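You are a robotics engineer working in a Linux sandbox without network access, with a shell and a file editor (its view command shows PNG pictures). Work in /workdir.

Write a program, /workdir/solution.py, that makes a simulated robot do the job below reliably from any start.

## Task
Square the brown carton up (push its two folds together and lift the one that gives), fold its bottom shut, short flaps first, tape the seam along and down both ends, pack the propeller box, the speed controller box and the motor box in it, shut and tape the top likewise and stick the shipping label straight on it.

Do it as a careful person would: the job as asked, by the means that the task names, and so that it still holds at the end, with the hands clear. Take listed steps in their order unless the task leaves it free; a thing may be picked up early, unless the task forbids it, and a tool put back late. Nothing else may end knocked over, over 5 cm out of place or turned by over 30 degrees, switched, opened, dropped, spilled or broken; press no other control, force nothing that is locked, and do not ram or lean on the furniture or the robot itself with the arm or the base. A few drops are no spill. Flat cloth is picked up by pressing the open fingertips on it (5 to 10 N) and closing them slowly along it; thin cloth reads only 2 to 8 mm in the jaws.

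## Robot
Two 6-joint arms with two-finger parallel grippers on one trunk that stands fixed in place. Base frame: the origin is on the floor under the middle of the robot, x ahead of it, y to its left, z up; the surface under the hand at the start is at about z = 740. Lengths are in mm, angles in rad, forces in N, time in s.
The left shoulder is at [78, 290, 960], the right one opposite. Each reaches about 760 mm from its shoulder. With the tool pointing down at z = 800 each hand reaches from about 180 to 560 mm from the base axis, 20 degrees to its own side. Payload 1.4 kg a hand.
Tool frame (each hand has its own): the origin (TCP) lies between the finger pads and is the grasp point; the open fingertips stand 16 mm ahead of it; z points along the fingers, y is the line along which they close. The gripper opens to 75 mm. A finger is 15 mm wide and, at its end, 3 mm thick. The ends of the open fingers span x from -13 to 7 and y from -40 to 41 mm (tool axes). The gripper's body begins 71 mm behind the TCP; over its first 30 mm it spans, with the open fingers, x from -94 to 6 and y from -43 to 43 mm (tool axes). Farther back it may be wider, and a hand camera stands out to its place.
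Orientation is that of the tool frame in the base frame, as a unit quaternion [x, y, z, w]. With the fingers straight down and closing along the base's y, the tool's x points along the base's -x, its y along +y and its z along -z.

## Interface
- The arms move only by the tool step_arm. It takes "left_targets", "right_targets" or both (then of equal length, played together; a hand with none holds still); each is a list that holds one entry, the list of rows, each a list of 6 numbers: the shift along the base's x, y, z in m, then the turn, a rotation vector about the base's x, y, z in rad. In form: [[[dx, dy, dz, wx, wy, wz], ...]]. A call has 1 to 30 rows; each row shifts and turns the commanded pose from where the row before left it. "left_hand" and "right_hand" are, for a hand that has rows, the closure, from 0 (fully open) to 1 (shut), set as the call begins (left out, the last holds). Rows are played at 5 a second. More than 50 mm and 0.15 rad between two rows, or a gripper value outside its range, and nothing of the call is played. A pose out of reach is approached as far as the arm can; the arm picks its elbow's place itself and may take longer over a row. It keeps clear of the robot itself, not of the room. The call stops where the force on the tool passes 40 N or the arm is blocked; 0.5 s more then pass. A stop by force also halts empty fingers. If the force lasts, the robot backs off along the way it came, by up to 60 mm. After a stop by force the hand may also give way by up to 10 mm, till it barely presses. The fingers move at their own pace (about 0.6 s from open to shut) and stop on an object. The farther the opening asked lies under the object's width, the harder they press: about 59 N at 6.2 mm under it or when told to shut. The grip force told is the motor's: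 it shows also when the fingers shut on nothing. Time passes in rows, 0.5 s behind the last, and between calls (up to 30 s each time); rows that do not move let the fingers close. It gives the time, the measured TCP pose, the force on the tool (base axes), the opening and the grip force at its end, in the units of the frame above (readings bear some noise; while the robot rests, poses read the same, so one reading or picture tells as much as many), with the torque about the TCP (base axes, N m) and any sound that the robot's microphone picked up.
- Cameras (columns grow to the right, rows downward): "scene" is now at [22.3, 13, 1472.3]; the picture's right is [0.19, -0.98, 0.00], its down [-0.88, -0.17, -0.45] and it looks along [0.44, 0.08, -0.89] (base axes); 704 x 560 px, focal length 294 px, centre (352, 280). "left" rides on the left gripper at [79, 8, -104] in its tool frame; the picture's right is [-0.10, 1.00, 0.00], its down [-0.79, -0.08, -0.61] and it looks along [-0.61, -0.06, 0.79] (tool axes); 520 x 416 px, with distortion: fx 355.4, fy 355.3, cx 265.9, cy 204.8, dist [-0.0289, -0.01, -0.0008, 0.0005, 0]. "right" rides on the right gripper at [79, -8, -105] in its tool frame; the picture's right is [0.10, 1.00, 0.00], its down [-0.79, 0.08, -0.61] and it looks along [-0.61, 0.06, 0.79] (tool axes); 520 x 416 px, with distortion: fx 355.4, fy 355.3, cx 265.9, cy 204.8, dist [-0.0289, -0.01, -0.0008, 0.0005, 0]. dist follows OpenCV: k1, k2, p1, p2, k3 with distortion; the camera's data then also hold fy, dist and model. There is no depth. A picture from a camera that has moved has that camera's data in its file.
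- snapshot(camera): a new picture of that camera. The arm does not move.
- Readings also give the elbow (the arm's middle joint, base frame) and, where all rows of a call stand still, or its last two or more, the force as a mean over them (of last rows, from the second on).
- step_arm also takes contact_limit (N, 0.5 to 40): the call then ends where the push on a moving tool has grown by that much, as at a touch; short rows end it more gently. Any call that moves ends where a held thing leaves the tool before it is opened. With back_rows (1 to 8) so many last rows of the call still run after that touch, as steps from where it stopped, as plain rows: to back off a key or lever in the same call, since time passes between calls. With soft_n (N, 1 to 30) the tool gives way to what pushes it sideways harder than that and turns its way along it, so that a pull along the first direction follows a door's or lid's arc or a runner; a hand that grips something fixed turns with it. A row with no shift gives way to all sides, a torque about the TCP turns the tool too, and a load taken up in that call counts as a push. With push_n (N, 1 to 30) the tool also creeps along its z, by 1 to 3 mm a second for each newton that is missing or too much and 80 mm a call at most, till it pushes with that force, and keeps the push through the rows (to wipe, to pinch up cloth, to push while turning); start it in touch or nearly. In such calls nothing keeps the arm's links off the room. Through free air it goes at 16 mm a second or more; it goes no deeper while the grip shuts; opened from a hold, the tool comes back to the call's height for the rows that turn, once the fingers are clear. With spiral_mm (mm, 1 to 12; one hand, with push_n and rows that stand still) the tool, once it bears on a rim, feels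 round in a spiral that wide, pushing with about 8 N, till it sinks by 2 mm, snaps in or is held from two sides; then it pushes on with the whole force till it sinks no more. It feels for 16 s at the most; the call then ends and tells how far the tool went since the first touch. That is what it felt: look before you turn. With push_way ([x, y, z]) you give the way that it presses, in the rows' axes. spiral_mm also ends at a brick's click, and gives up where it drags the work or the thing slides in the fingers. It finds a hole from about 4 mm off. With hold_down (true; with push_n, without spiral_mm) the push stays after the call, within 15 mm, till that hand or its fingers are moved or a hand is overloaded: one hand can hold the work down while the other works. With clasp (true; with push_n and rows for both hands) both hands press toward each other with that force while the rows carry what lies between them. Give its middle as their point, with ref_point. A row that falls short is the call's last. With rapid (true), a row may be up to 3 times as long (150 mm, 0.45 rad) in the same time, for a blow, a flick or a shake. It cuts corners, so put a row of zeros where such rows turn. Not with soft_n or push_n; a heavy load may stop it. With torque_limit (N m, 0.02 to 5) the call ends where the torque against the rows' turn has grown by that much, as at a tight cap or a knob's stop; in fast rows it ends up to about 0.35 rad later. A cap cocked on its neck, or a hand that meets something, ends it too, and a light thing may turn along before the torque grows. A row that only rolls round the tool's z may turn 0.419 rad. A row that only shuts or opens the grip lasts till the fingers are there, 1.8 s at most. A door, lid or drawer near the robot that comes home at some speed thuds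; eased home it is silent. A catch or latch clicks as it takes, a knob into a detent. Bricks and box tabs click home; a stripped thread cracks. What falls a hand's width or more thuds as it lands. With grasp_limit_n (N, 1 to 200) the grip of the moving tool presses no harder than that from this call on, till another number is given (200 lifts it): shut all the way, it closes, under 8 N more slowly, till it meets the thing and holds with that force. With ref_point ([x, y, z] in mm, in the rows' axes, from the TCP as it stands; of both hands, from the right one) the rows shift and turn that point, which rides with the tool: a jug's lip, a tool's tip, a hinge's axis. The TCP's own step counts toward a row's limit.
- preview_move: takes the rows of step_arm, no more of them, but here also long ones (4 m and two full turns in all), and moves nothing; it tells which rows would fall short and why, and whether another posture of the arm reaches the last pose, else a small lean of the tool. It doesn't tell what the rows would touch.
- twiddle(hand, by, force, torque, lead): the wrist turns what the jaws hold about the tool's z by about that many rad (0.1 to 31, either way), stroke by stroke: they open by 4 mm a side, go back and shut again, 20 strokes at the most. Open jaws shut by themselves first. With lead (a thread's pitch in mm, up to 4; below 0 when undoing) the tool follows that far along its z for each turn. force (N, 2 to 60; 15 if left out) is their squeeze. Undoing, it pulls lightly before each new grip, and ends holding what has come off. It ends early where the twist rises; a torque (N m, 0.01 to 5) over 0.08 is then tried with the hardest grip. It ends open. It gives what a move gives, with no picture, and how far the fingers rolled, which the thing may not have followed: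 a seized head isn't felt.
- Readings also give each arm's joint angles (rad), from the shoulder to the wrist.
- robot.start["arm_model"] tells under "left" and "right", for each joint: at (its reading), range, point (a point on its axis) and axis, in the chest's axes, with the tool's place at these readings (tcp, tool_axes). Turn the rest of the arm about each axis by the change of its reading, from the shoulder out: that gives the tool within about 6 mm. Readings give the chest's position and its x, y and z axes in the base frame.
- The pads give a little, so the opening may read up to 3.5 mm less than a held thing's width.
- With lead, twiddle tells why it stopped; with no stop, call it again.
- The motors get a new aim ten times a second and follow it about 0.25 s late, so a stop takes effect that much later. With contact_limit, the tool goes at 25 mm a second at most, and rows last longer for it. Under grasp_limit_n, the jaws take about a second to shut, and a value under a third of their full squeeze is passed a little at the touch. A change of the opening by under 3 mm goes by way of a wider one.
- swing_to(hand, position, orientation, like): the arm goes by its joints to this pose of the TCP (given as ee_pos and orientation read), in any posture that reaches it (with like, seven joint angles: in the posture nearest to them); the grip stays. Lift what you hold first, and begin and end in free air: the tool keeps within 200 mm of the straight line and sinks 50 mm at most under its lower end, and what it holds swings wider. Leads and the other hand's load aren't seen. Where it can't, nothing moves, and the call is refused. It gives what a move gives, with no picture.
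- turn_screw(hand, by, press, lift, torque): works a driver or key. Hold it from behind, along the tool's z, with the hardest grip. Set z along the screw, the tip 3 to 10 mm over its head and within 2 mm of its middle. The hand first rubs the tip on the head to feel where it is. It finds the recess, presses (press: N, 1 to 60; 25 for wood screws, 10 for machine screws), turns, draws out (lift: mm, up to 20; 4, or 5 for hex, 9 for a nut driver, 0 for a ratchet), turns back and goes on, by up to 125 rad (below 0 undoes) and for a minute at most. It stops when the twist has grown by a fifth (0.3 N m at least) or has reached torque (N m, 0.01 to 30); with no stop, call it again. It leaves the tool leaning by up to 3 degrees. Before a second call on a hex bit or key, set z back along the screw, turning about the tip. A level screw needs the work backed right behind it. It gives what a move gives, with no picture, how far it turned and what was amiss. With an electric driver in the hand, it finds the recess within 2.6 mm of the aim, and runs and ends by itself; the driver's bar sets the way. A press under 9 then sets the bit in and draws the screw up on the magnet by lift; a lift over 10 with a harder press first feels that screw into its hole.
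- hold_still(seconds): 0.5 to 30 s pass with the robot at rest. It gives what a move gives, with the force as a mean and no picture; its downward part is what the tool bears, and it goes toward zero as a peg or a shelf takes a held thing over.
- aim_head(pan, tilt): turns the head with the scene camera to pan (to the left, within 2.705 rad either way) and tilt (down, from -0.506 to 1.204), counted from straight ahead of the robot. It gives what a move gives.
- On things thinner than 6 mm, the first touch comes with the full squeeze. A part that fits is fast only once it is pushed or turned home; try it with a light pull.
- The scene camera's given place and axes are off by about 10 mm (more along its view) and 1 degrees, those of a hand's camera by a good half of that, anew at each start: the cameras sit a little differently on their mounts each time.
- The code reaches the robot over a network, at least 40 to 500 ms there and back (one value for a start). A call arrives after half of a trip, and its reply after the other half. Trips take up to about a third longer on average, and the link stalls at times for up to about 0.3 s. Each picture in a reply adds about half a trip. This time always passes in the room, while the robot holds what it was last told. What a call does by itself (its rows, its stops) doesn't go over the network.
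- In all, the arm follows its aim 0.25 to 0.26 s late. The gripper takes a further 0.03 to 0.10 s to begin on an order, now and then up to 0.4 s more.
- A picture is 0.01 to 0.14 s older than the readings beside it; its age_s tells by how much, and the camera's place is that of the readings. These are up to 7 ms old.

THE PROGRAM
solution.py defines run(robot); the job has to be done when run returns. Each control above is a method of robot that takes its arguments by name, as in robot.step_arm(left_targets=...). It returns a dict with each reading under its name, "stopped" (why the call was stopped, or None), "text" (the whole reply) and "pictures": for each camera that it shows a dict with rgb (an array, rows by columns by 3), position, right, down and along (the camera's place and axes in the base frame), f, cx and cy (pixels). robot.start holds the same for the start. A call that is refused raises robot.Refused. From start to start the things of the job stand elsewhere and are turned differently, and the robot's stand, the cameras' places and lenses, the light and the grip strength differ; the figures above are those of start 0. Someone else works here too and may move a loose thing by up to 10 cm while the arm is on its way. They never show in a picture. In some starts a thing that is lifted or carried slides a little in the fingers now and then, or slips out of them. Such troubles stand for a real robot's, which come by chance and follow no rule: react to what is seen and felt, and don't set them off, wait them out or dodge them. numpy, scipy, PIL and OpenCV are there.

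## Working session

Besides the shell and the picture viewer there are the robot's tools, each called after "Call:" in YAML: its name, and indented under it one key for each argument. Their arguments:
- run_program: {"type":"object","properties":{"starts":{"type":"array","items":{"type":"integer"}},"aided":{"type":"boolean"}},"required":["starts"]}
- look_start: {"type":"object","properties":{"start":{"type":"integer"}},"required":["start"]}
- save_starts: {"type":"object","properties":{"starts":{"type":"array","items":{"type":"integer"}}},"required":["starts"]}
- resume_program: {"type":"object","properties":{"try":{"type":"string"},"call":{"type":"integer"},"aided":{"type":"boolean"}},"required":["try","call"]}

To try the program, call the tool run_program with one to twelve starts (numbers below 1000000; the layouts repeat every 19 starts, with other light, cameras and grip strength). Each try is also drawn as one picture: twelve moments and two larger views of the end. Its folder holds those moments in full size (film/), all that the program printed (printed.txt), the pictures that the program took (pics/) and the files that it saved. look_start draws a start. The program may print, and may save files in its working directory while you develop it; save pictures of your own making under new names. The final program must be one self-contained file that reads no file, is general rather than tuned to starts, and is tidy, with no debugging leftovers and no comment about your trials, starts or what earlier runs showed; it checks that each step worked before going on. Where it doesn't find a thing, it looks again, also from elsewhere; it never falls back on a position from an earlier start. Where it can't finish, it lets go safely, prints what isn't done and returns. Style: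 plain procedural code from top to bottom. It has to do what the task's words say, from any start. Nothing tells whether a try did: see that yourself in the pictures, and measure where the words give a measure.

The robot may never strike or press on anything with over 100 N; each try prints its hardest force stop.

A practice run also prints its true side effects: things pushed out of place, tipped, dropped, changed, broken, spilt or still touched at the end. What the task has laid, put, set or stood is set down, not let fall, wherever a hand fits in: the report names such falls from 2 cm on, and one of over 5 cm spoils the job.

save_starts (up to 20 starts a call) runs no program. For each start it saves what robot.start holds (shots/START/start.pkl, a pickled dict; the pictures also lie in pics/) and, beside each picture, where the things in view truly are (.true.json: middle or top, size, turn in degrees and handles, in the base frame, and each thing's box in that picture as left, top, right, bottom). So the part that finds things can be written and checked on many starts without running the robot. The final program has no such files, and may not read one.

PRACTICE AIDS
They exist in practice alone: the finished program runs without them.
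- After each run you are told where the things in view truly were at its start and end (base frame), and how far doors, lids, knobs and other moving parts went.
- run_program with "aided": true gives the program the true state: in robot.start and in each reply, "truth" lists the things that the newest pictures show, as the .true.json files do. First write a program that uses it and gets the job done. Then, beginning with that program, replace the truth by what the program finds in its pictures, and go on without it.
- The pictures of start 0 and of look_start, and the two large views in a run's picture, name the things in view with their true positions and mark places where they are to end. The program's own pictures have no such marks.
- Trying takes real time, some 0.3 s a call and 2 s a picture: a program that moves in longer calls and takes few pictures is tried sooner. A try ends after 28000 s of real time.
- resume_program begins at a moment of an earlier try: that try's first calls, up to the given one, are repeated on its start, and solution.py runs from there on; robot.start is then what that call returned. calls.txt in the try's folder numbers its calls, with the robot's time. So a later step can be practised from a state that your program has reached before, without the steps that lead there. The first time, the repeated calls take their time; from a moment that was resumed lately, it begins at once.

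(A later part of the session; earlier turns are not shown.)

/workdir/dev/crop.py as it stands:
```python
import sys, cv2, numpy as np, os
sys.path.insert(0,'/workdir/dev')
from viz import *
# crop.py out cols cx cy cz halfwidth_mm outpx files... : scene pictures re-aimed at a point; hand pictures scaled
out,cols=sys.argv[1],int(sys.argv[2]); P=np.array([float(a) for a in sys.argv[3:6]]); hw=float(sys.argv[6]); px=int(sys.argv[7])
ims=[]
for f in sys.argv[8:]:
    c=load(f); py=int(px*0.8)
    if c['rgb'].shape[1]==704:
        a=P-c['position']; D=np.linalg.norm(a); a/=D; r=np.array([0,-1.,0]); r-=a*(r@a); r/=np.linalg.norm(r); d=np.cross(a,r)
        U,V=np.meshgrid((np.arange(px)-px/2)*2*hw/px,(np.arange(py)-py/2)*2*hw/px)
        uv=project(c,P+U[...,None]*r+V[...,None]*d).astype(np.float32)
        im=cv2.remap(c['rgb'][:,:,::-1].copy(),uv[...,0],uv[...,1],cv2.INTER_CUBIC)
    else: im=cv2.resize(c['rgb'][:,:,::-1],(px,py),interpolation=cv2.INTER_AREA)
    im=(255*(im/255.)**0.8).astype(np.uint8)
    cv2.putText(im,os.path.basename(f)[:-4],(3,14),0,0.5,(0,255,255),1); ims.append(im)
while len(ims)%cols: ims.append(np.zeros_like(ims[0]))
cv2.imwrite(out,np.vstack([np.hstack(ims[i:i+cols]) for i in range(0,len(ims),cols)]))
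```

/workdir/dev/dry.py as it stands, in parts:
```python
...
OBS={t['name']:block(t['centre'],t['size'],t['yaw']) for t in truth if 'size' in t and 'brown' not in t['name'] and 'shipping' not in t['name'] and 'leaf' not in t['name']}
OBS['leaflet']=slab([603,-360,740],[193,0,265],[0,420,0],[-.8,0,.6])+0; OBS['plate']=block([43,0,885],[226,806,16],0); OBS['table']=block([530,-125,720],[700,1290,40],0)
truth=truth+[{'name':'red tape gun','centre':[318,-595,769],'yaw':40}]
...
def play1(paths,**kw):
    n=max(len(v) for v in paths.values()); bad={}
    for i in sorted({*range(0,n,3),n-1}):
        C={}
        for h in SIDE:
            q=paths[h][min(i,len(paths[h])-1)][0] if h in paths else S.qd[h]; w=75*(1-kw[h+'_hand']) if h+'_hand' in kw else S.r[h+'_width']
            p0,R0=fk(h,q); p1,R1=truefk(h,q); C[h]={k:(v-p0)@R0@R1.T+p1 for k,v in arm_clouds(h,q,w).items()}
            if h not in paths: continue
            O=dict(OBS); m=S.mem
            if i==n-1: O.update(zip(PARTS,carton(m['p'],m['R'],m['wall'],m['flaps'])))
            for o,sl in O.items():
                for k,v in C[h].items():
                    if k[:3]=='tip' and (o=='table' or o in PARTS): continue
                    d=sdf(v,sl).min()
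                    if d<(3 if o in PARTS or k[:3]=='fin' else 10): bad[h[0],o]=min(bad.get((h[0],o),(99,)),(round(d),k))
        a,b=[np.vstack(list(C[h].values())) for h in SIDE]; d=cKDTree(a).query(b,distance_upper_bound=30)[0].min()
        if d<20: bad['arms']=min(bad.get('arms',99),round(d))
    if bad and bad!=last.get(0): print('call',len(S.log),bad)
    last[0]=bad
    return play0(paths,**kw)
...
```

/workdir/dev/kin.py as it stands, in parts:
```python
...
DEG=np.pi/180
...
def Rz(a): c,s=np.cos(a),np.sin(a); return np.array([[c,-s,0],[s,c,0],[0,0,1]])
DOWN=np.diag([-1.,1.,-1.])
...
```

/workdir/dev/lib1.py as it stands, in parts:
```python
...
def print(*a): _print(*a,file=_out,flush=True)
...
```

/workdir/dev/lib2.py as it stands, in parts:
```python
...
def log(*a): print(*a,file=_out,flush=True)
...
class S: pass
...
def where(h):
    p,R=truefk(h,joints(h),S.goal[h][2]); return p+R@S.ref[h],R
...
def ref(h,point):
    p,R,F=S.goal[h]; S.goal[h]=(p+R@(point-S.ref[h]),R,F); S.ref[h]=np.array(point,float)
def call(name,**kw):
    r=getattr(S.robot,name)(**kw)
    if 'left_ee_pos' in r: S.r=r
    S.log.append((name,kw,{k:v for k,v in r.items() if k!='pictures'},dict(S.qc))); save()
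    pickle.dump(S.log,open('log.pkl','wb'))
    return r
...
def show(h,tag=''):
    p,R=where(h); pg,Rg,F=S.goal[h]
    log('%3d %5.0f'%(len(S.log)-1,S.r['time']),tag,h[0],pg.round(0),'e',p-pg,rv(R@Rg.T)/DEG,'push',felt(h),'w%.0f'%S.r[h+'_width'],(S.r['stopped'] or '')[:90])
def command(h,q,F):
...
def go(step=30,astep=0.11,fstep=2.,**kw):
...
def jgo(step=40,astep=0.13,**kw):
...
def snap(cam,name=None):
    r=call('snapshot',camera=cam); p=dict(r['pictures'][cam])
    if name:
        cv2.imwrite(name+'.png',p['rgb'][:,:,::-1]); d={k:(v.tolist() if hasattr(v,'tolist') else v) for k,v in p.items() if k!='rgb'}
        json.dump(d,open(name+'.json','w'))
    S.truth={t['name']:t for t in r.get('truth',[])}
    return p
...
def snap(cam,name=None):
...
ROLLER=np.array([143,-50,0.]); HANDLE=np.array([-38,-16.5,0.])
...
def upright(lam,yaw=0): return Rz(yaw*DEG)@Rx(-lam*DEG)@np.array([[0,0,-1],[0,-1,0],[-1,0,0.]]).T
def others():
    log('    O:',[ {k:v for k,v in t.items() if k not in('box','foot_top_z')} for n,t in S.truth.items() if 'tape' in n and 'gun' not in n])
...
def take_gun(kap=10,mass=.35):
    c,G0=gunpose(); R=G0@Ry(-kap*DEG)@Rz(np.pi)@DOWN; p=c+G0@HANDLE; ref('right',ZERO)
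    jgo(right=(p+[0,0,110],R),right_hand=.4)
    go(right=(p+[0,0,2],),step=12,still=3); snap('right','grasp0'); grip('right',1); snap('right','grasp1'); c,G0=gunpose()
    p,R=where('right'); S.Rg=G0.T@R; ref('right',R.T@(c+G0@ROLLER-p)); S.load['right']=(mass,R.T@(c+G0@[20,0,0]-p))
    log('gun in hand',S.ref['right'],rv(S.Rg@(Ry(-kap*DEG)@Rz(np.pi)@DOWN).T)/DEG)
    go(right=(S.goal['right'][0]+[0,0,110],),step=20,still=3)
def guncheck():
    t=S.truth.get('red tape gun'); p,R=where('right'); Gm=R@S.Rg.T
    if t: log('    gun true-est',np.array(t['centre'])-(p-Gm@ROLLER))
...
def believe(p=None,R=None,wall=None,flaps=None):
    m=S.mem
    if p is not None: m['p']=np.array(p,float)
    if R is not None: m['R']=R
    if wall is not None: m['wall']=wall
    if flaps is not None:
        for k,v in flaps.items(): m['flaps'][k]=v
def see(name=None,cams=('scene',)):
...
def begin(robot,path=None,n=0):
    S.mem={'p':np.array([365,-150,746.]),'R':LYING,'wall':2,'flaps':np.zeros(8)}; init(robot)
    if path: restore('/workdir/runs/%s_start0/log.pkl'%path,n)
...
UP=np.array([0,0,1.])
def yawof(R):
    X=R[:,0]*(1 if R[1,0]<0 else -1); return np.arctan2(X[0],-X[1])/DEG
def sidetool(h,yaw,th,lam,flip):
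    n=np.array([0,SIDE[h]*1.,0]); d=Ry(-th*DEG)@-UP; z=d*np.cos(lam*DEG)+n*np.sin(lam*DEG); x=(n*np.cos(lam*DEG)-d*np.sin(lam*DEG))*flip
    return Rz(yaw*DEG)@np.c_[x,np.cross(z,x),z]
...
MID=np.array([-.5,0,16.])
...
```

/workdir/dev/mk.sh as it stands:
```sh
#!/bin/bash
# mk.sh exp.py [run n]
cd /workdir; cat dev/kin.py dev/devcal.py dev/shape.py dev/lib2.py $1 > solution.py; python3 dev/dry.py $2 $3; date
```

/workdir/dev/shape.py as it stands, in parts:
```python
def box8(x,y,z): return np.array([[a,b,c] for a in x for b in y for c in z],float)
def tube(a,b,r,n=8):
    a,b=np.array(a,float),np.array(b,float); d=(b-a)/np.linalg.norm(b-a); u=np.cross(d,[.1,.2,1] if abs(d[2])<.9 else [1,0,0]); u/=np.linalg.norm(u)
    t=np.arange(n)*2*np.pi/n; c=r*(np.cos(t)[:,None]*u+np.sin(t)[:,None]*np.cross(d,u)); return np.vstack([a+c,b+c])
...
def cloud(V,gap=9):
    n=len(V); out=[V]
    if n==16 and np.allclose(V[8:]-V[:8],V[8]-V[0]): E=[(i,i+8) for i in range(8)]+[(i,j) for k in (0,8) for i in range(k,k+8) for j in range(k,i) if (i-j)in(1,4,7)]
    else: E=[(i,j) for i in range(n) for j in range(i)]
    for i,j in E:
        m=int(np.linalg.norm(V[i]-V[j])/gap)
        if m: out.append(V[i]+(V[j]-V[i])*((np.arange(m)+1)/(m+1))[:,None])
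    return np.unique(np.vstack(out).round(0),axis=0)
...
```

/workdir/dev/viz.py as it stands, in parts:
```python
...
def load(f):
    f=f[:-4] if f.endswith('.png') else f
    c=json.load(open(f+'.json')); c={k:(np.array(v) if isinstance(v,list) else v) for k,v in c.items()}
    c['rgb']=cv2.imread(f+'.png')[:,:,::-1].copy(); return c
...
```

View /tmp/a.png

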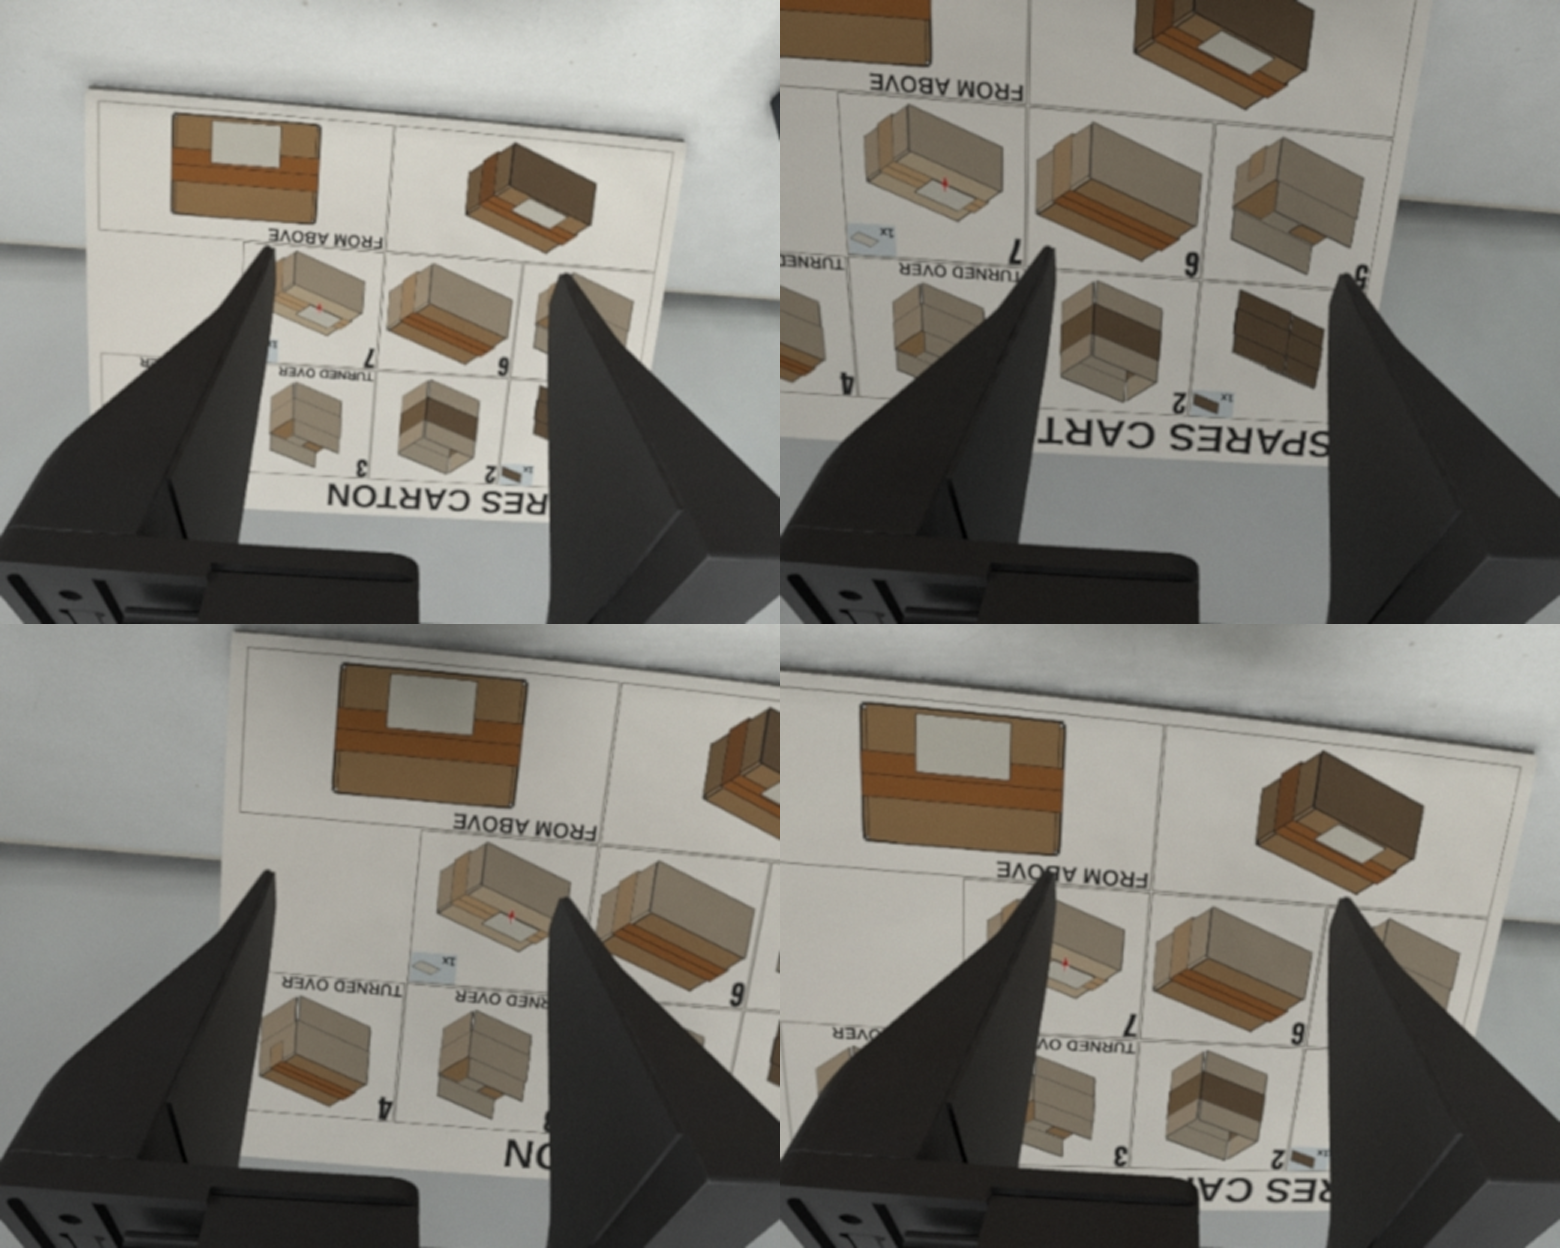

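View /tmp/b.png

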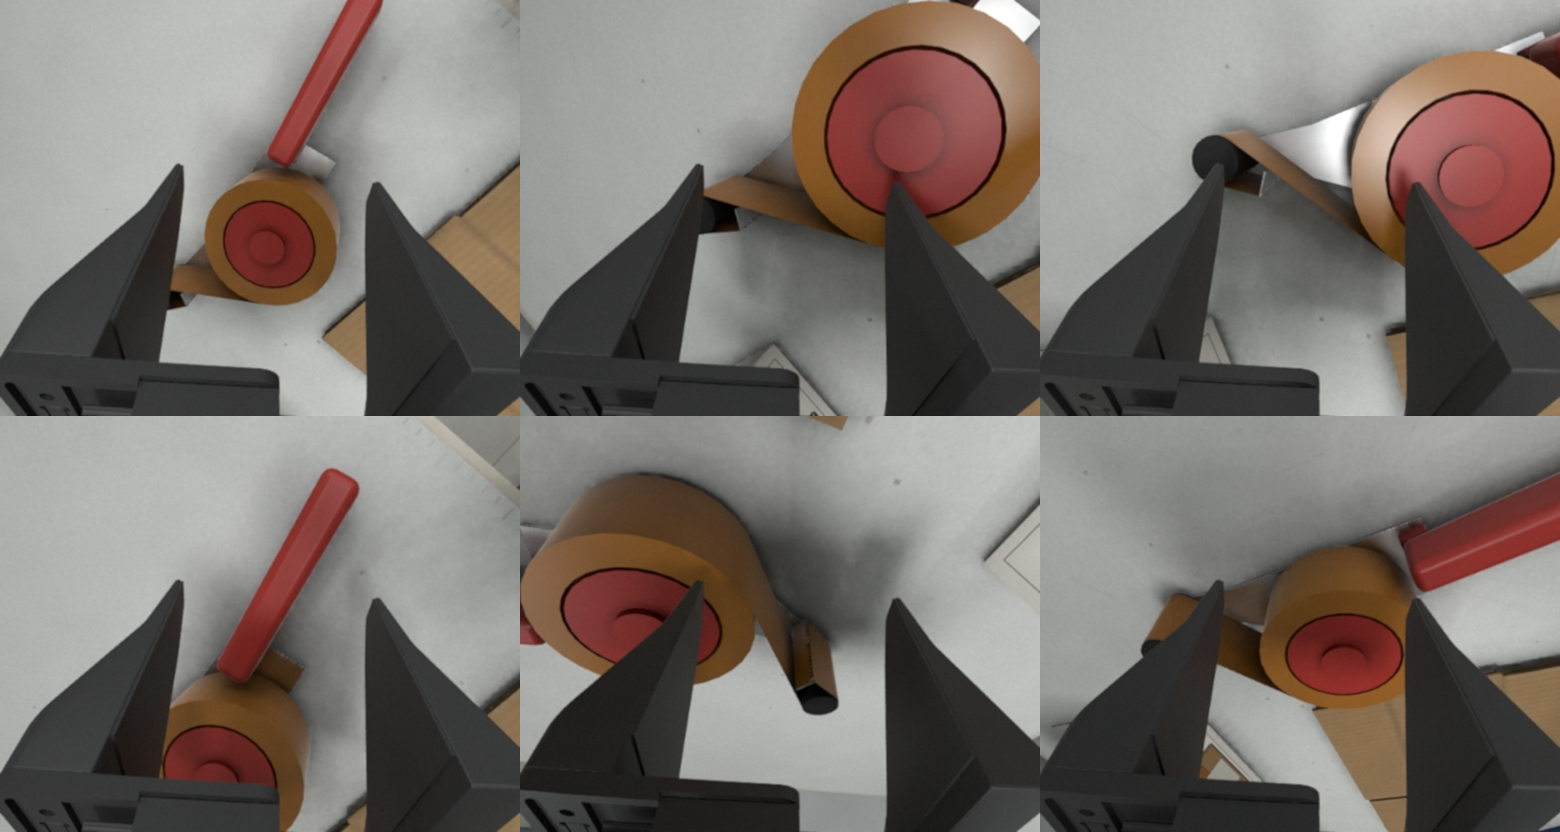

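```bash
cd /workdir
cat >> dev/lib2.py <<'E'
def axes():
    m=S.mem; yaw=yawof(m['R']); return m['p'].copy(),yaw,Rz(yaw*DEG)[:,0],Rz(yaw*DEG)[:,1]
def holdflaps(s=65,lam=50,flip=-1,F=14,ks=(0,2)):
    m=S.mem; c,yaw,W,L=axes(); ref('left',MID); R=sidetool('left',yaw,0,lam,flip); z0=c[2]+48+7.5*np.sin(lam*DEG)
    def at(t,dz=0,f=0): return np.r_[(c+s*L)[:2],z0+55*np.cos(t*DEG)+1.8*np.sin(t*DEG)+dz],R,-f*UP
    jgo(left=at(36,60),left_hand=0); go(left=at(36,3),step=10,still=2); see('h0')
    for t in (45,55,65,75,90):
        believe(flaps={k:t for k in ks}); g=71.8-55*np.sin(t*DEG)+1.8*np.cos(t*DEG)
        go(left=at(t,0,F*np.sin(t*DEG)),left_hand=float(1-2*g/75),step=6,still=2); see('h%d'%t)
E
cat > dev/e19.py <<'E'
def run(robot):
    begin(robot,'033',32); m=S.mem
    ref('right',ZERO); jgo(right=([290,-640,900],Rz(40*DEG)@DOWN),left=([440,40,1040],sidetool('left',16,0,50,-1))); snap('right')
    take_gun(10,.45)
    holdflaps()
    c,yaw,W,L=axes(); top=c[2]+52
    def g(s,z,l,f=ZERO): return np.r_[(c+s*L)[:2],top+z],upright(l,yaw)@S.Rg,f
    go(right=(S.goal['right'][0]+[0,0,60],)); jgo(right=g(-190,-20,-20)); go(right=g(-140,-45,-20),still=3); see('a'); guncheck()
E
dev/mk.sh dev/e19.py 033 32
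```

```text
time 41
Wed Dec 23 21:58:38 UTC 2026
```

```bash
cd /workdir && cat >> dev/shape.py <<'E'
def gun_parts():
    return {'roll':tube((39,9,-24),(39,9,24),55,16),'roller':tube((143,-50,-25),(143,-50,25),12),'handle':box8((-152,-23),(-27,-6),(-16,16)),'plate':box8((-30,145),(-45,5),(-29,-26))}
E
python3 - <<'E'
s=open('/workdir/dev/dry.py').read()
s=s.replace("            if h not in paths: continue\n","""            if h=='right' and S.load[h][0]>0:
                Gm=R1@S.Rg.T; o=p1+R1@S.ref[h]-Gm@ROLLER; C[h].update({k:o+cloud(v,20)@Gm.T for k,v in gun_parts().items() if k!='plate'})
            if h not in paths: continue
""").replace("if k[:3]=='tip' and","if (k[:3]=='tip' or k=='roller') and").replace("OBS['leaflet']","OBS.pop('red tape gun',0); OBS['leaflet']")
open('/workdir/dev/dry.py','w').write(s)
E
cat > dev/e19.py <<'E'
def run(robot):
    begin(robot,'033',32); m=S.mem
    ref('right',ZERO); jgo(right=([290,-640,900],Rz(40*DEG)@DOWN),left=([440,40,1040],sidetool('left',16,0,50,-1))); snap('right')
    take_gun(10,.45)
    holdflaps()
    c,yaw,W,L=axes(); top=c[2]+52
    def g(s,z,l,f=ZERO): return np.r_[(c+s*L)[:2],top+z],upright(l,yaw)@S.Rg,f
    go(right=(S.goal['right'][0]+[0,0,60],)); jgo(right=g(-190,-20,-20)); go(right=g(-140,-45,-20),still=3); see('a'); guncheck()
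    go(right=g(-120,-45,-20),step=5,still=2); go(right=g(-120,-45,-20,3*L),still=3); see('a1'); others()
    go(right=g(-120,-5,-20,3*L),step=5,still=2); see('a2'); others()
    go(right=[g(-117,8,-15,2*L-2*UP),g(-108,12,-10,-3*UP),g(-90,12,0,-6*UP)],step=5,still=2); see('a3'); others()
    go(right=g(-50,12,5,-8*UP),step=5,still=2); see('a4'); others()
    go(right=g(0,12,5,-8*UP),step=5,still=2); see('a5'); others()
E
dev/mk.sh dev/e19.py 033 32
```

```text
time 58
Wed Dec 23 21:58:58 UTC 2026
```

Call:
resume_program:
  try: "033_start0"
  call: 123
  aided: true

```text
start 0: the program ran to its end; ended at 322 s after 36 calls; force stops 0; side effects: spares carton back bottom is still touched; spares carton front bottom is still touched; sc gun is still touched; picture: runs/034_start0/film.png
truly, at the start (base frame, mm): brown carton middle [365.0, -80.0, 742.0], turned -90.0 degrees; propeller box middle [365.0, 155.0, 754.0], turned -93.0 degrees; brown carton inside top [323.0, -80.0, 813.0], turned -90.0 degrees; speed controller box middle [222.0, 278.0, 753.0], turned 2.0 degrees; motor box middle [237.0, 108.0, 761.0], turned -65.0 degrees; shipping label middle [468.0, 150.0, 815.0], turned -90.0 degrees; brown carton left bottom flap middle [285.0, -45.0, 748.0], turned to 0.0 degrees (shut 90.0, open 0.0); brown carton left wall middle [365.0, -45.0, 748.0], turned to 2.0 degrees (shut 90.0, open 0.0); brown carton front bottom flap middle [281.0, -80.0, 742.0], turned to 0.0 degrees (shut 90.0, open 0.0); brown carton left top flap middle [445.0, -45.0, 748.0], turned to 0.0 degrees (shut 90.0, open 0.0); brown carton front top flap middle [449.0, -80.0, 742.0], turned to 0.0 degrees (shut 90.0, open 0.0); brown carton back bottom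 flap middle [281.0, -220.0, 751.0], turned to 0.0 degrees (shut 90.0, open 0.0); brown carton back wall middle [365.0, -220.0, 751.0], turned to 178.0 degrees (shut 90.0, open 0.0); brown carton back top flap middle [449.0, -220.0, 751.0], turned to 0.0 degrees (shut 90.0, open 0.0); label feeder middle [501.0, 150.0, 777.0], turned -90.0 degrees; carton leaflet middle [699.0, -150.0, 873.0], turned -90.0 degrees
truly, at the end (base frame, mm): brown carton middle [396.0, -116.0, 861.0], turned -75.0 degrees; propeller box middle [365.0, 155.0, 754.0], turned -93.0 degrees; brown carton inside top [465.0, -98.0, 903.0], turned -75.0 degrees; speed controller box middle [222.0, 278.0, 753.0], turned 2.0 degrees; motor box middle [237.0, 108.0, 761.0], turned -65.0 degrees; shipping label middle [467.0, 151.0, 815.0], turned -91.0 degrees; brown carton left bottom flap middle [448.0, -29.0, 904.0], turned to 90.0 degrees (shut 90.0, open 0.0); brown carton back bottom flap middle [501.0, -88.0, 909.0], turned to 90.3 degrees (shut 90.0, open 0.0); red tape gun middle [464.0, -224.0, 1009.0], turned -111.0 degrees; brown carton front bottom flap middle [431.0, -107.0, 909.0], turned to 90.3 degrees (shut 90.0, open 0.0); brown carton left wall middle [439.0, 5.0, 859.0], turned to 89.9 degrees (shut 90.0, open 0.0); brown carton back wall middle [535.0, -80.0, 861.0], turned to 90.1 degrees (shut 90.0, open 0.0); brown carton right bottom flap middle [483.0, -166.0, 906.0], turned to 90.0 degrees (shut 90.0, open 0.0); brown carton left top flap middle [439.0, 4.0, 779.0], turned to 0.0 degrees (shut 90.0, open 0.0); brown carton right wall middle [493.0, -202.0, 863.0], turned to 89.9 degrees (shut 90.0, open 0.0); brown carton front top flap middle [397.0, -118.0, 777.0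], turned to 1.3 degrees (shut 90.0, open 0.0)
truly, parts that move: brown carton left bottom flap turns from 90 (shut) to 0 (open) degrees: 0 at the start, 0 to 90 on the way, 90 at the end; brown carton left wall turns from 90 (shut) to 0 (open) degrees: 2 at the start, 2 to 91.6 on the way, 89.9 at the end; brown carton front bottom flap turns from 90 (shut) to 0 (open) degrees: 0 at the start, -1.4 to 90.3 on the way, 90.3 at the end; brown carton left top flap turns from 90 (shut) to 0 (open) degrees: 0 at the start, 0 to 0 on the way, 0 at the end; brown carton front top flap turns from 90 (shut) to 0 (open) degrees: 0 at the start, -0.1 to 2.4 on the way, 1.3 at the end; brown carton back bottom flap turns from 90 (shut) to 0 (open) degrees: 0 at the start, -1.4 to 90.3 on the way, 90.3 at the end; brown carton back wall turns from 90 (shut) to 0 (open) degrees: 178 at the start, 88.4 to 178 on the way, 90.1 at the end; brown carton back top flap turns from 90 (shut) to 0 (open) degrees: 0 at the start, 0 to 6.2 on the way, 1 at the end
```

```bash
cd /workdir/runs/034_start0 && cat out.txt && python3 ../../dev/crop.py /tmp/a.png 4 465 -110 920 230 390 h0.png h55.png h90.png a.png a1.png a2.png a3.png a5.png
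```

```text
  1   257  l [ 440.   40. 1040.] e [-0.1  1.4 -5.3] [0.  1.2 0.2] push [ 0.1 -0.9 -0.2] w23 
  1   257  r [ 290. -640.  900.] e [-3.2  0.1 -3.2] [ 0.4  1.5 -0.2] push [ 0.4 -0.3  0.1] w0 
  3   264  r [ 294. -630.  879.] e [ 5.1 -8.2  2.7] [-2.  -2.1 -0. ] push [-0.4  1.6 -1.5] w45 
  4   267  r [ 294. -630.  771.] e [ 1.3 -0.2 -2.7] [-0.4 -1.6 -0.4] push [-0.2  1.4 -0.6] w45 
  6   270 grip r [ 294. -630.  771.] e [ 1.   0.1 -2.4] [-0.2 -1.7 -0.5] push [ 0.2  1.4 -1.2] w22 
gun in hand [175.5  34.7  35.1] [-1.2 -1.2  0.5]
  8   274  r [ 454. -542.  877.] e [ 1.  -0.2 -0.7] [ 0.5 -0.9 -0.4] push [ 0.4  0.7 -0.8] w22 
  9   275  l [ 457.  -46. 1018.] e [-3.5 -1.2 -7.8] [0.5 1.6 0. ] push [0.2 0.8 1.3] w75 
 10   278  l [457. -46. 961.] e [-1.3 -1.8 -3.7] [0.2 1.3 0.2] push [0.4 0.2 0.7] w75 
    C: [ 468.  -101.7  859.1] yaw 15.8 up [  0.1 -89.9   0.1] wall 89.9 flaps 42 86 40 86 1 -0? 2? 0 res 0.5
 12   281  l [457. -46. 953.] e [ -4.6   3.6 -17.4] [1.7 2.3 0.7] push [-0.7  1.2 -7. ] w69 
    C: [ 468.4 -101.5  859.1] yaw 15.9 up [  0.  -89.9  -0. ] wall 90.0 flaps 61 88 60 88 2 -0? 2? 0 res 0.5
 14   284  l [457. -46. 946.] e [ -4.5   3.7 -18. ] [2.  2.7 0.7] push [-0.6  1.  -8.5] w56 
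    C: [ 468.5 -101.5  859. ] yaw 15.9 up [  0.  -89.9  -0.1] wall 90.0 flaps 73 88 74 89 2 -0? 2? 0 res 0.5
 16   286  l [457. -46. 938.] e [ -7.8   4.4 -23.2] [2.4 3.4 0.5] push [-0.7  1.5 -8.8] w46 
    C: [ 468.4 -101.6  859. ] yaw 15.9 up [ -0.  -89.9  -0.1] wall 90.0 flaps 87 90 90 90 2 -0? 2? 0 res 0.5
 18   288  l [457. -46. 929.] e [ -1.6   0.8 -16. ] [1.2 1.5 0.5] push [ -1.3   2.  -10.2] w38 
    C: [ 468.4 -101.6  859. ] yaw 15.9 up [ -0. -90.  -0.] wall 90.0 flaps 90 90 90 90 2 -0? 2? 0 res 0.5
 20   291  l [457. -46. 915.] e [ 4.1 -3.7 -2.6] [-0.3 -0.3  0.5] push [ -1.    1.6 -12.5] w34 
    C: [ 468.4 -101.6  859. ] yaw 15.9 up [ -0. -90.  -0.] wall 90.0 flaps 90 90 90 90 2 -0? 2? 0 res 0.5
 22   293  r [ 454. -542.  937.] e [ 1.6 -1.5  3.5] [-0.  -1.2 -0.5] push [ 0.5  0.8 -1.1] w22 
 23   299  r [ 521. -284.  891.] e [ 0.6 -1.3 -3.2] [-0.2 -0.   1.2] push [ 0.8  0.5 -0.3] w22 
 24   301  r [ 507. -236.  866.] e [-0.1 -0.3 -2.6] [0.  0.4 0.7] push [ 0.7  0.4 -0.2] w22 
    C: [ 468.4 -101.6  859. ] yaw 15.9 up [ -0. -90.  -0.] wall 90.0 flaps 90 90 90 90 2 -0? 2? 0 res 0.5
    gun true-est [ 1.  -1.6  0.6]
 26   304  r [ 501. -217.  866.] e [-0.3 -1.4 -1.6] [0.3 0.4 0.5] push [ 2.2  1.8 -1.9] w22 
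 27   306  r [ 501. -217.  866.] e [-1.3  2.7 -1.2] [0.9 0.7 0.5] push [ 0.4  3.6 -1.2] w22 
    C: [ 468.4 -101.6  859. ] yaw 15.9 up [ -0. -90.  -0.] wall 90.0 flaps 90 90 90 90 2 -0? 2? 0 res 0.5
    O: []
 29   310  r [ 501. -217.  906.] e [-1.7  2.5 -2.6] [0.8 0.5 0.5] push [ 0.1  3.5 -1.1] w22 
    C: [ 468.4 -101.6  859. ] yaw 15.9 up [ -0. -90.  -0.] wall 90.0 flaps 90 90 90 90 2 -0? 2? 0 res 0.5
    O: []
 31   313  r [ 493. -188.  923.] e [-33.6 -38.  -42.8] [-5.8  7.4 -1.8] push [ 2.5  4.1 -5.1] w22 
    C: [ 468.4 -101.6  859. ] yaw 15.9 up [ -0. -90.  -0.] wall 90.0 flaps 90 90 90 90 2 -0? 2? 0 res 0.5
    O: []
 33   317  r [ 482. -150.  923.] e [-44.9 -79.7 -56.5] [-12.9  10.4  -3.8] push [-1.8  6.1 -0.6] w22 
    C: [ 468.4 -101.5  859. ] yaw 15.9 up [  0.  -89.9  -0.1] wall 89.9 flaps 90 90 90 90 2 -0? 2? 0 res 0.5
    O: []
 35   321  r [ 468. -102.  923.] e [ -39.4 -121.8  -59.7] [-18.   10.5  -9.5] push [-7.9 10.2  6.5] w22 
    C: [465.8 -98.3 861. ] yaw 14.6 up [  1.  -89.   -0.1] wall 89.9 flaps 90 90 90 90 1 -0? 2? 0 res 0.6
    O: []
```

View /tmp/a.png

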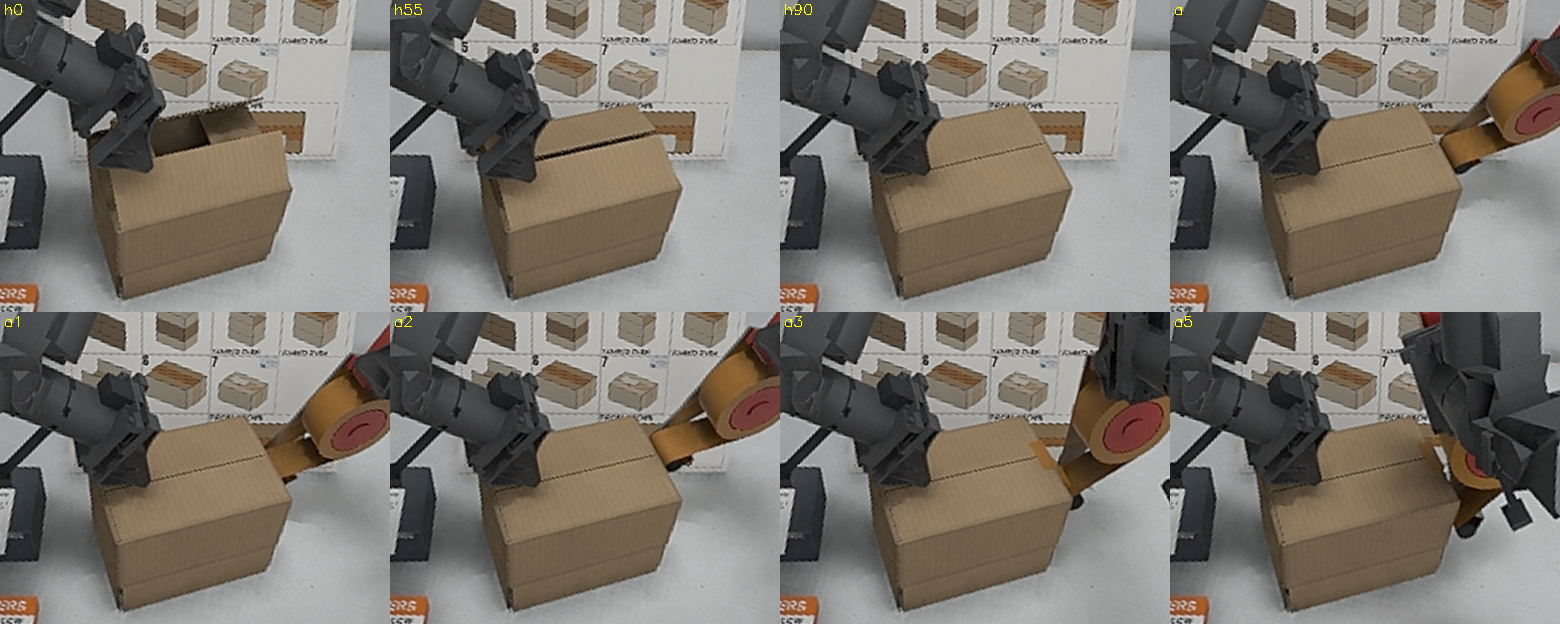

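View /workdir/runs/034_start0/film.png

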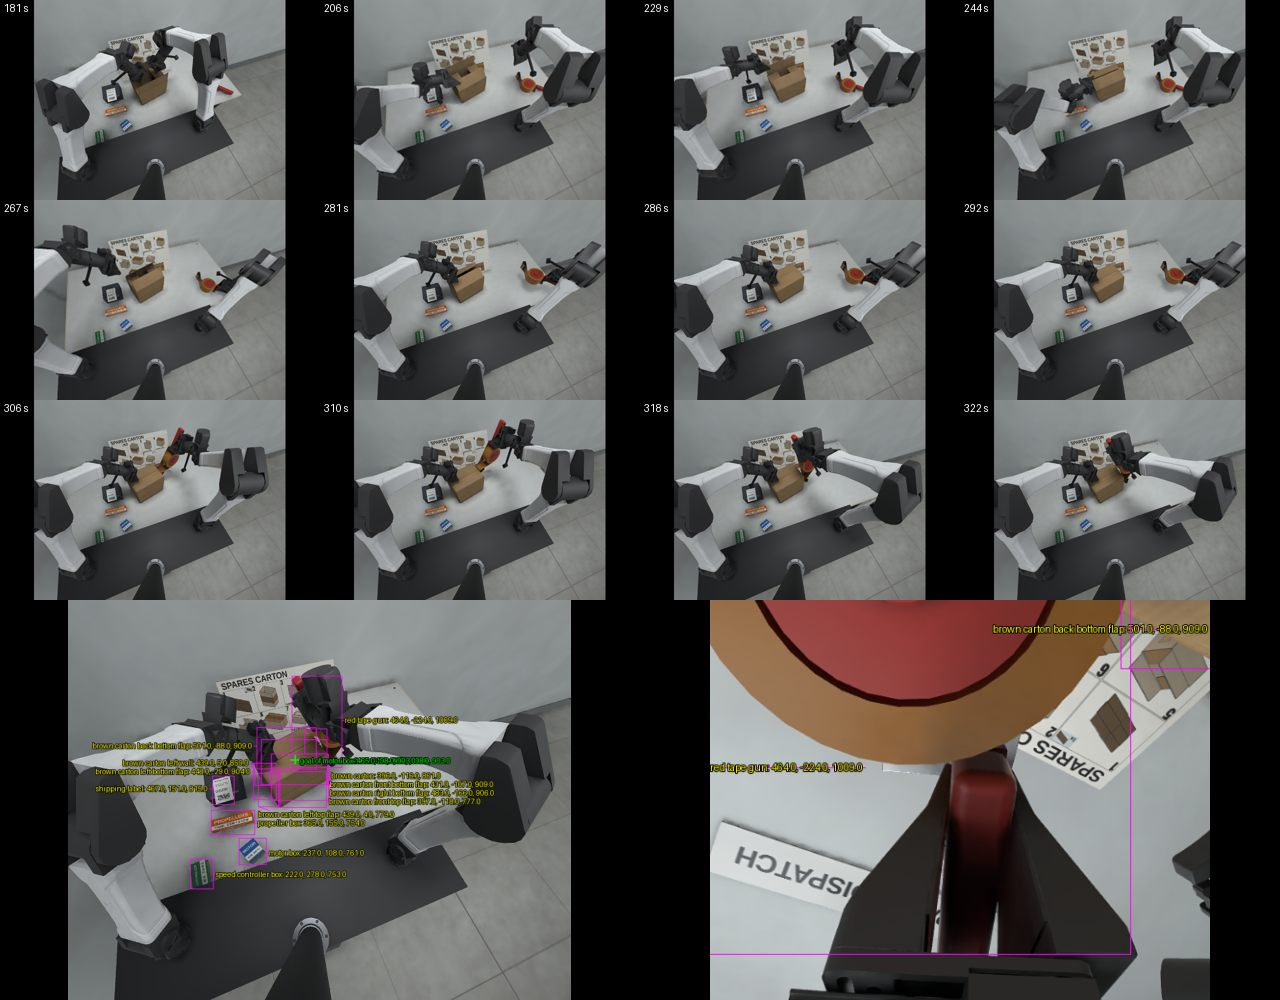

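```bash
cd /workdir/runs/034_start0 && tail -14 calls.txt; python3 -c "
import pickle
L=pickle.load(open('log.pkl','rb'))
for i in (27,29,31): print(i,L[i][2]['text'][:1500]); print()
"
```

```text
146 298.9 s step_arm
147 300.8 s step_arm
148 301.2 s snapshot
149 303.9 s step_arm
150 305.9 s step_arm
151 306.3 s snapshot
152 309.5 s step_arm
153 310.0 s snapshot
154 313.4 s step_arm
155 313.9 s snapshot
156 317.1 s step_arm
157 317.5 s snapshot
158 321.2 s step_arm
159 321.7 s snapshot
27 time: 305.9
left_ee_pos: [465.0, -35.6, 918.0]
left_orientation: [0.583, 0.694, -0.275, 0.32]
left_ft_force: [0.1, -0.1, 16.8]
left_mean force: [-0.18, -0.44, 16.74]
left_moment: [-0.06, -0.01, 0.03]
left_width: 33.6
left_gripper_force: 0.1
left_joint angles: [0.548, 0.588, 0.0, 1.471, 0.422, 0.953, -0.63]
left_elbow: [202.0, 212.9, 1180.1]
right_ee_pos: [525.4, -305.8, 1031.1]
right_orientation: [-0.019, 0.755, 0.225, 0.615]
right_ft_force: [7.0, -2.6, -4.6]
right_mean force: [6.47, -3.21, -4.04]
right_moment: [-0.46, -0.03, -0.19]
right_width: 21.9
right_gripper_force: 59.2
right_joint angles: [-0.234, 0.056, 0.0, 2.229, -0.541, 0.969, 0.227]
right_elbow: [94.0, -308.1, 1224.0]
right joints allow a turn about the tool's z of: [1.745, -2.269]
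chest position: [0.0, -0.1, 959.9]
chest axes: [[1.0, 0.0, 0.0002], [0.0, 1.0, 0.0001], [-0.0002, -0.0001, 1.0]]
head pan, tilt: [-0.351, 1.098]
stops so far: 1

29 time: 309.5
left_ee_pos: [465.0, -35.6, 918.0]
left_orientation: [0.583, 0.694, -0.275, 0.32]
left_ft_force: [-0.3, -0.7, 16.5]
left_mean force: [-0.2, -0.43, 16.73]
left_moment: [-0.06, -0.05, 0.0]
left_width: 33.6
left_gripper_force: 0.0
left_joint angles: [0.548, 0.588, 0.0, 1.471, 0.422, 0.953, -0.63]
left_elbow: [202.0, 212.9, 1180.1]
right_ee_pos: [524.9, -305.2, 1069.6]
right_orientation: [-0.02, 0.755, 0.224, 0.616]
right_ft_force: [1.2, -3.2, -8.2]
right_mean force: [0.9, -2.53, -8.67]
right_moment: [-0.5, -0.23, -0.15]
right_width: 21.9
right_gripper_force: 58.9
right_joint angles: [-0.234, -0.007, 0.0, 2.128, -0.379, 0.969, 0.225]
right_elbow: [78.0, -304.1, 1223.8]
right joints allow a turn about the tool's z of: [1.745, -2.269]
chest position: [0.0, -0.1, 959.9]
chest axes: [[1.0, 0.0, 0.0002], [0.0, 1.0, 0.0001], [-0.0002, -0.0001, 1.0]]
head pan, tilt: [-0.351, 1.098]
stops so far: 1

31 time: 313.4
left_ee_pos: [465.1, -35.7, 918.0]
left_orientation: [0.583, 0.694, -0.275, 0.32]
left_ft_force: [-0.3, -0.1, 16.9]
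left_mean force: [0.08, -0.29, 16.61]
left_moment: [-0.05, 0.01, 0.04]
left_width: 33.6
left_gripper_force: 0.0
left_joint angles: [0.548, 0.588, 0.0, 1.471, 0.421, 0.953, -0.63]
left_elbow: [202.0, 212.9, 1180.1]
right_ee_pos: [490.7, -240.7, 1067.5]
right_orientation: [-0.133, 0.798, 0.043, 0.586]
right_ft_force: [0.9, -3.0, -2.3]
right_mean force: [4.35, -2.42, 0.27]
right_moment: [-0.19, -0.29, 0.12]
right_width: 21.9
right_gripper_force: 58.9
right_joint angles: [0.099, -0.188, 0.0, 2.142, -0.066, 1.44, -0.136]
right_elbow: [31.1, -303.1, 1218.8]
right joints allow a turn about the tool's z of: [2.094, -1.92]
chest position: [0.0, -0.1, 959.9]
chest axes: [[1.0, 0.0, 0.0002], [0.0, 1.0, 0.0001], [-0.0002, -0.0001, 1.0]]
head pan, tilt: [-0.351, 1.098]
heard: rip
stops so far: 1
```

```bash
cd /workdir/runs/034_start0 && python3 ../../dev/crop.py /tmp/a.png 3 495 -195 905 70 500 a1.png a2.png a3.png a4.png a5.png; cd ..; python3 -c "
import pickle,glob,re
for f in sorted(glob.glob('*/log.pkl')):
    L=pickle.load(open(f,'rb'))
    for i,e in enumerate(L):
        t=e[2].get('text','') if len(e)>2 and isinstance(e[2],dict) else ''
        if 'heard' in t: print(f,i,re.findall('heard.*',t),[k for k in e[2] if 'hear' in k or 'sound' in k])
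"
```

```text
034_start0/log.pkl 31 ['heard: rip'] ['heard']
034_start0/log.pkl 35 ['heard: snap'] ['heard']
```

View /tmp/a.png

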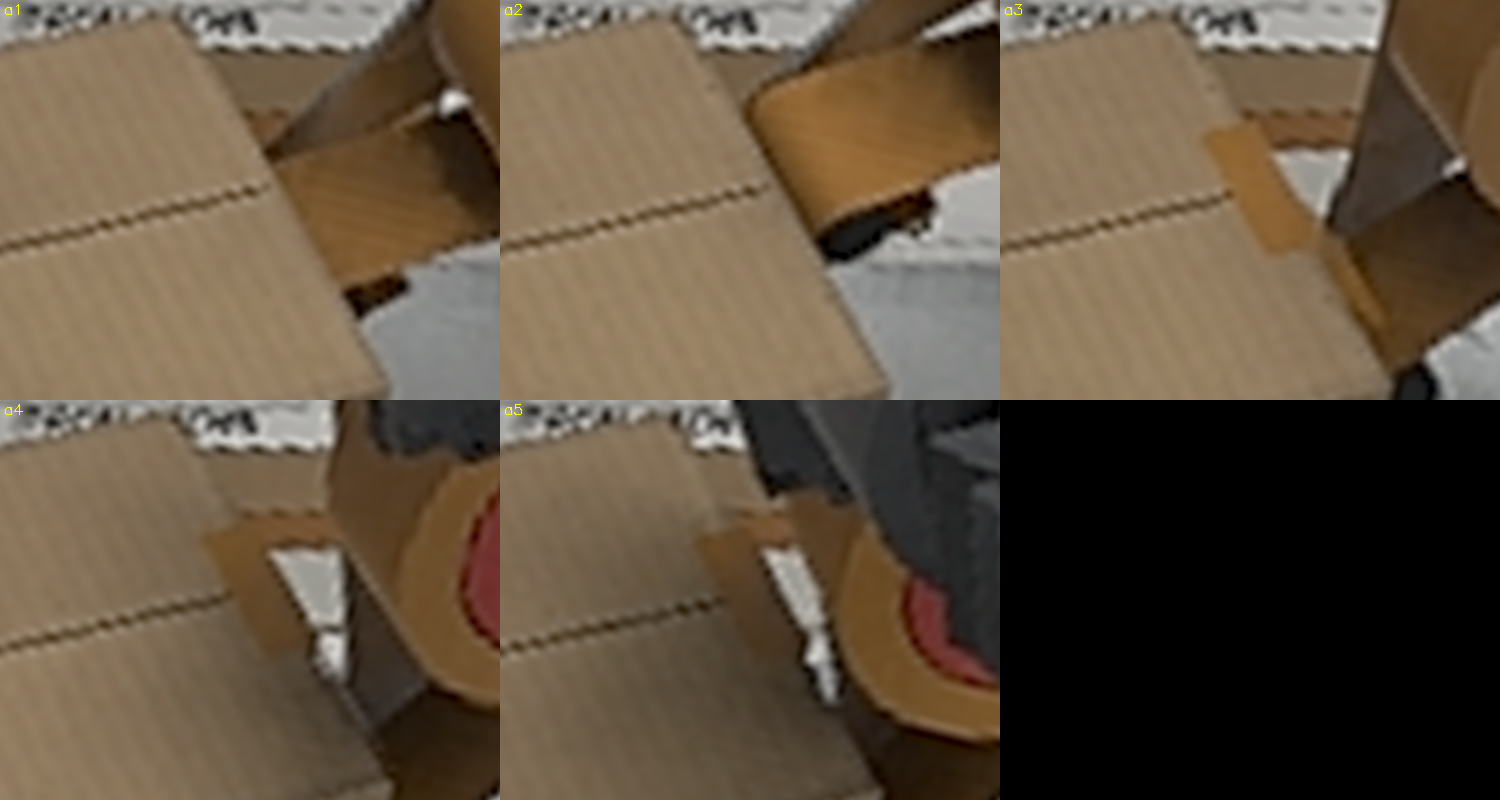

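```bash
cd /workdir && python3 - <<'E'
s=open('dev/lib2.py').read()
s=s.replace("(S.r['stopped'] or '')[:90])","(S.r['stopped'] or '')[:90])")
s=s.replace("    if 'left_ee_pos' in r: S.r=r\n","    if 'left_ee_pos' in r: S.r=r\n    if r.get('heard'): log('      HEARD',r['heard'])\n")
open('dev/lib2.py','w').write(s)
E
cat > dev/e20.py <<'E'
def run(robot):
    begin(robot,'034',25); m=S.mem
    c,yaw,W,L=axes(); top=c[2]+52
    def g(s,z,l,f=ZERO): return np.r_[(c+s*L)[:2],top+z],upright(l,yaw)@S.Rg,f
    def loc():
        p,R=where('right'); log('      at s %.1f w %.1f z %.1f'%((p-c)@L,(p-c)@W,p[2]-top))
    go(right=g(-120,-50,-20),step=5,still=2)
    for f,z in ((2,-50),(4,-45),(6,-40),(6,-30),(6,-20)):
        go(right=g(-120,z,-20,f*L),step=5,still=3); loc()
    see('a1')
    go(right=g(-120,-20,-20)); go(right=g(-150,-20,-20),step=8); see('a2')
    go(right=g(-150,-50,-55),step=8); go(right=g(-120,-50,-55),step=5,still=2)
    for f,z in ((2,-50),(4,-45),(6,-40),(6,-30),(6,-20),(4,-5)):
        go(right=g(-120,z,-55,f*L),step=5,still=3); loc()
    see('a3')
    go(right=[g(-118,6,-45,2*L),g(-110,13,-35,0*L),g(-95,13,-20,0*UP)],step=5,still=2); loc(); see('a4')
    for f,s in ((2,-95),(2,-75),(4,-55),(6,-35),(8,-15)):
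        go(right=g(s,12,0,-f*UP),step=5,still=3); loc(); see('b%d'%-s)
E
dev/mk.sh dev/e20.py 034 25
```

```text
time 48
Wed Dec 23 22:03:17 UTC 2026
```

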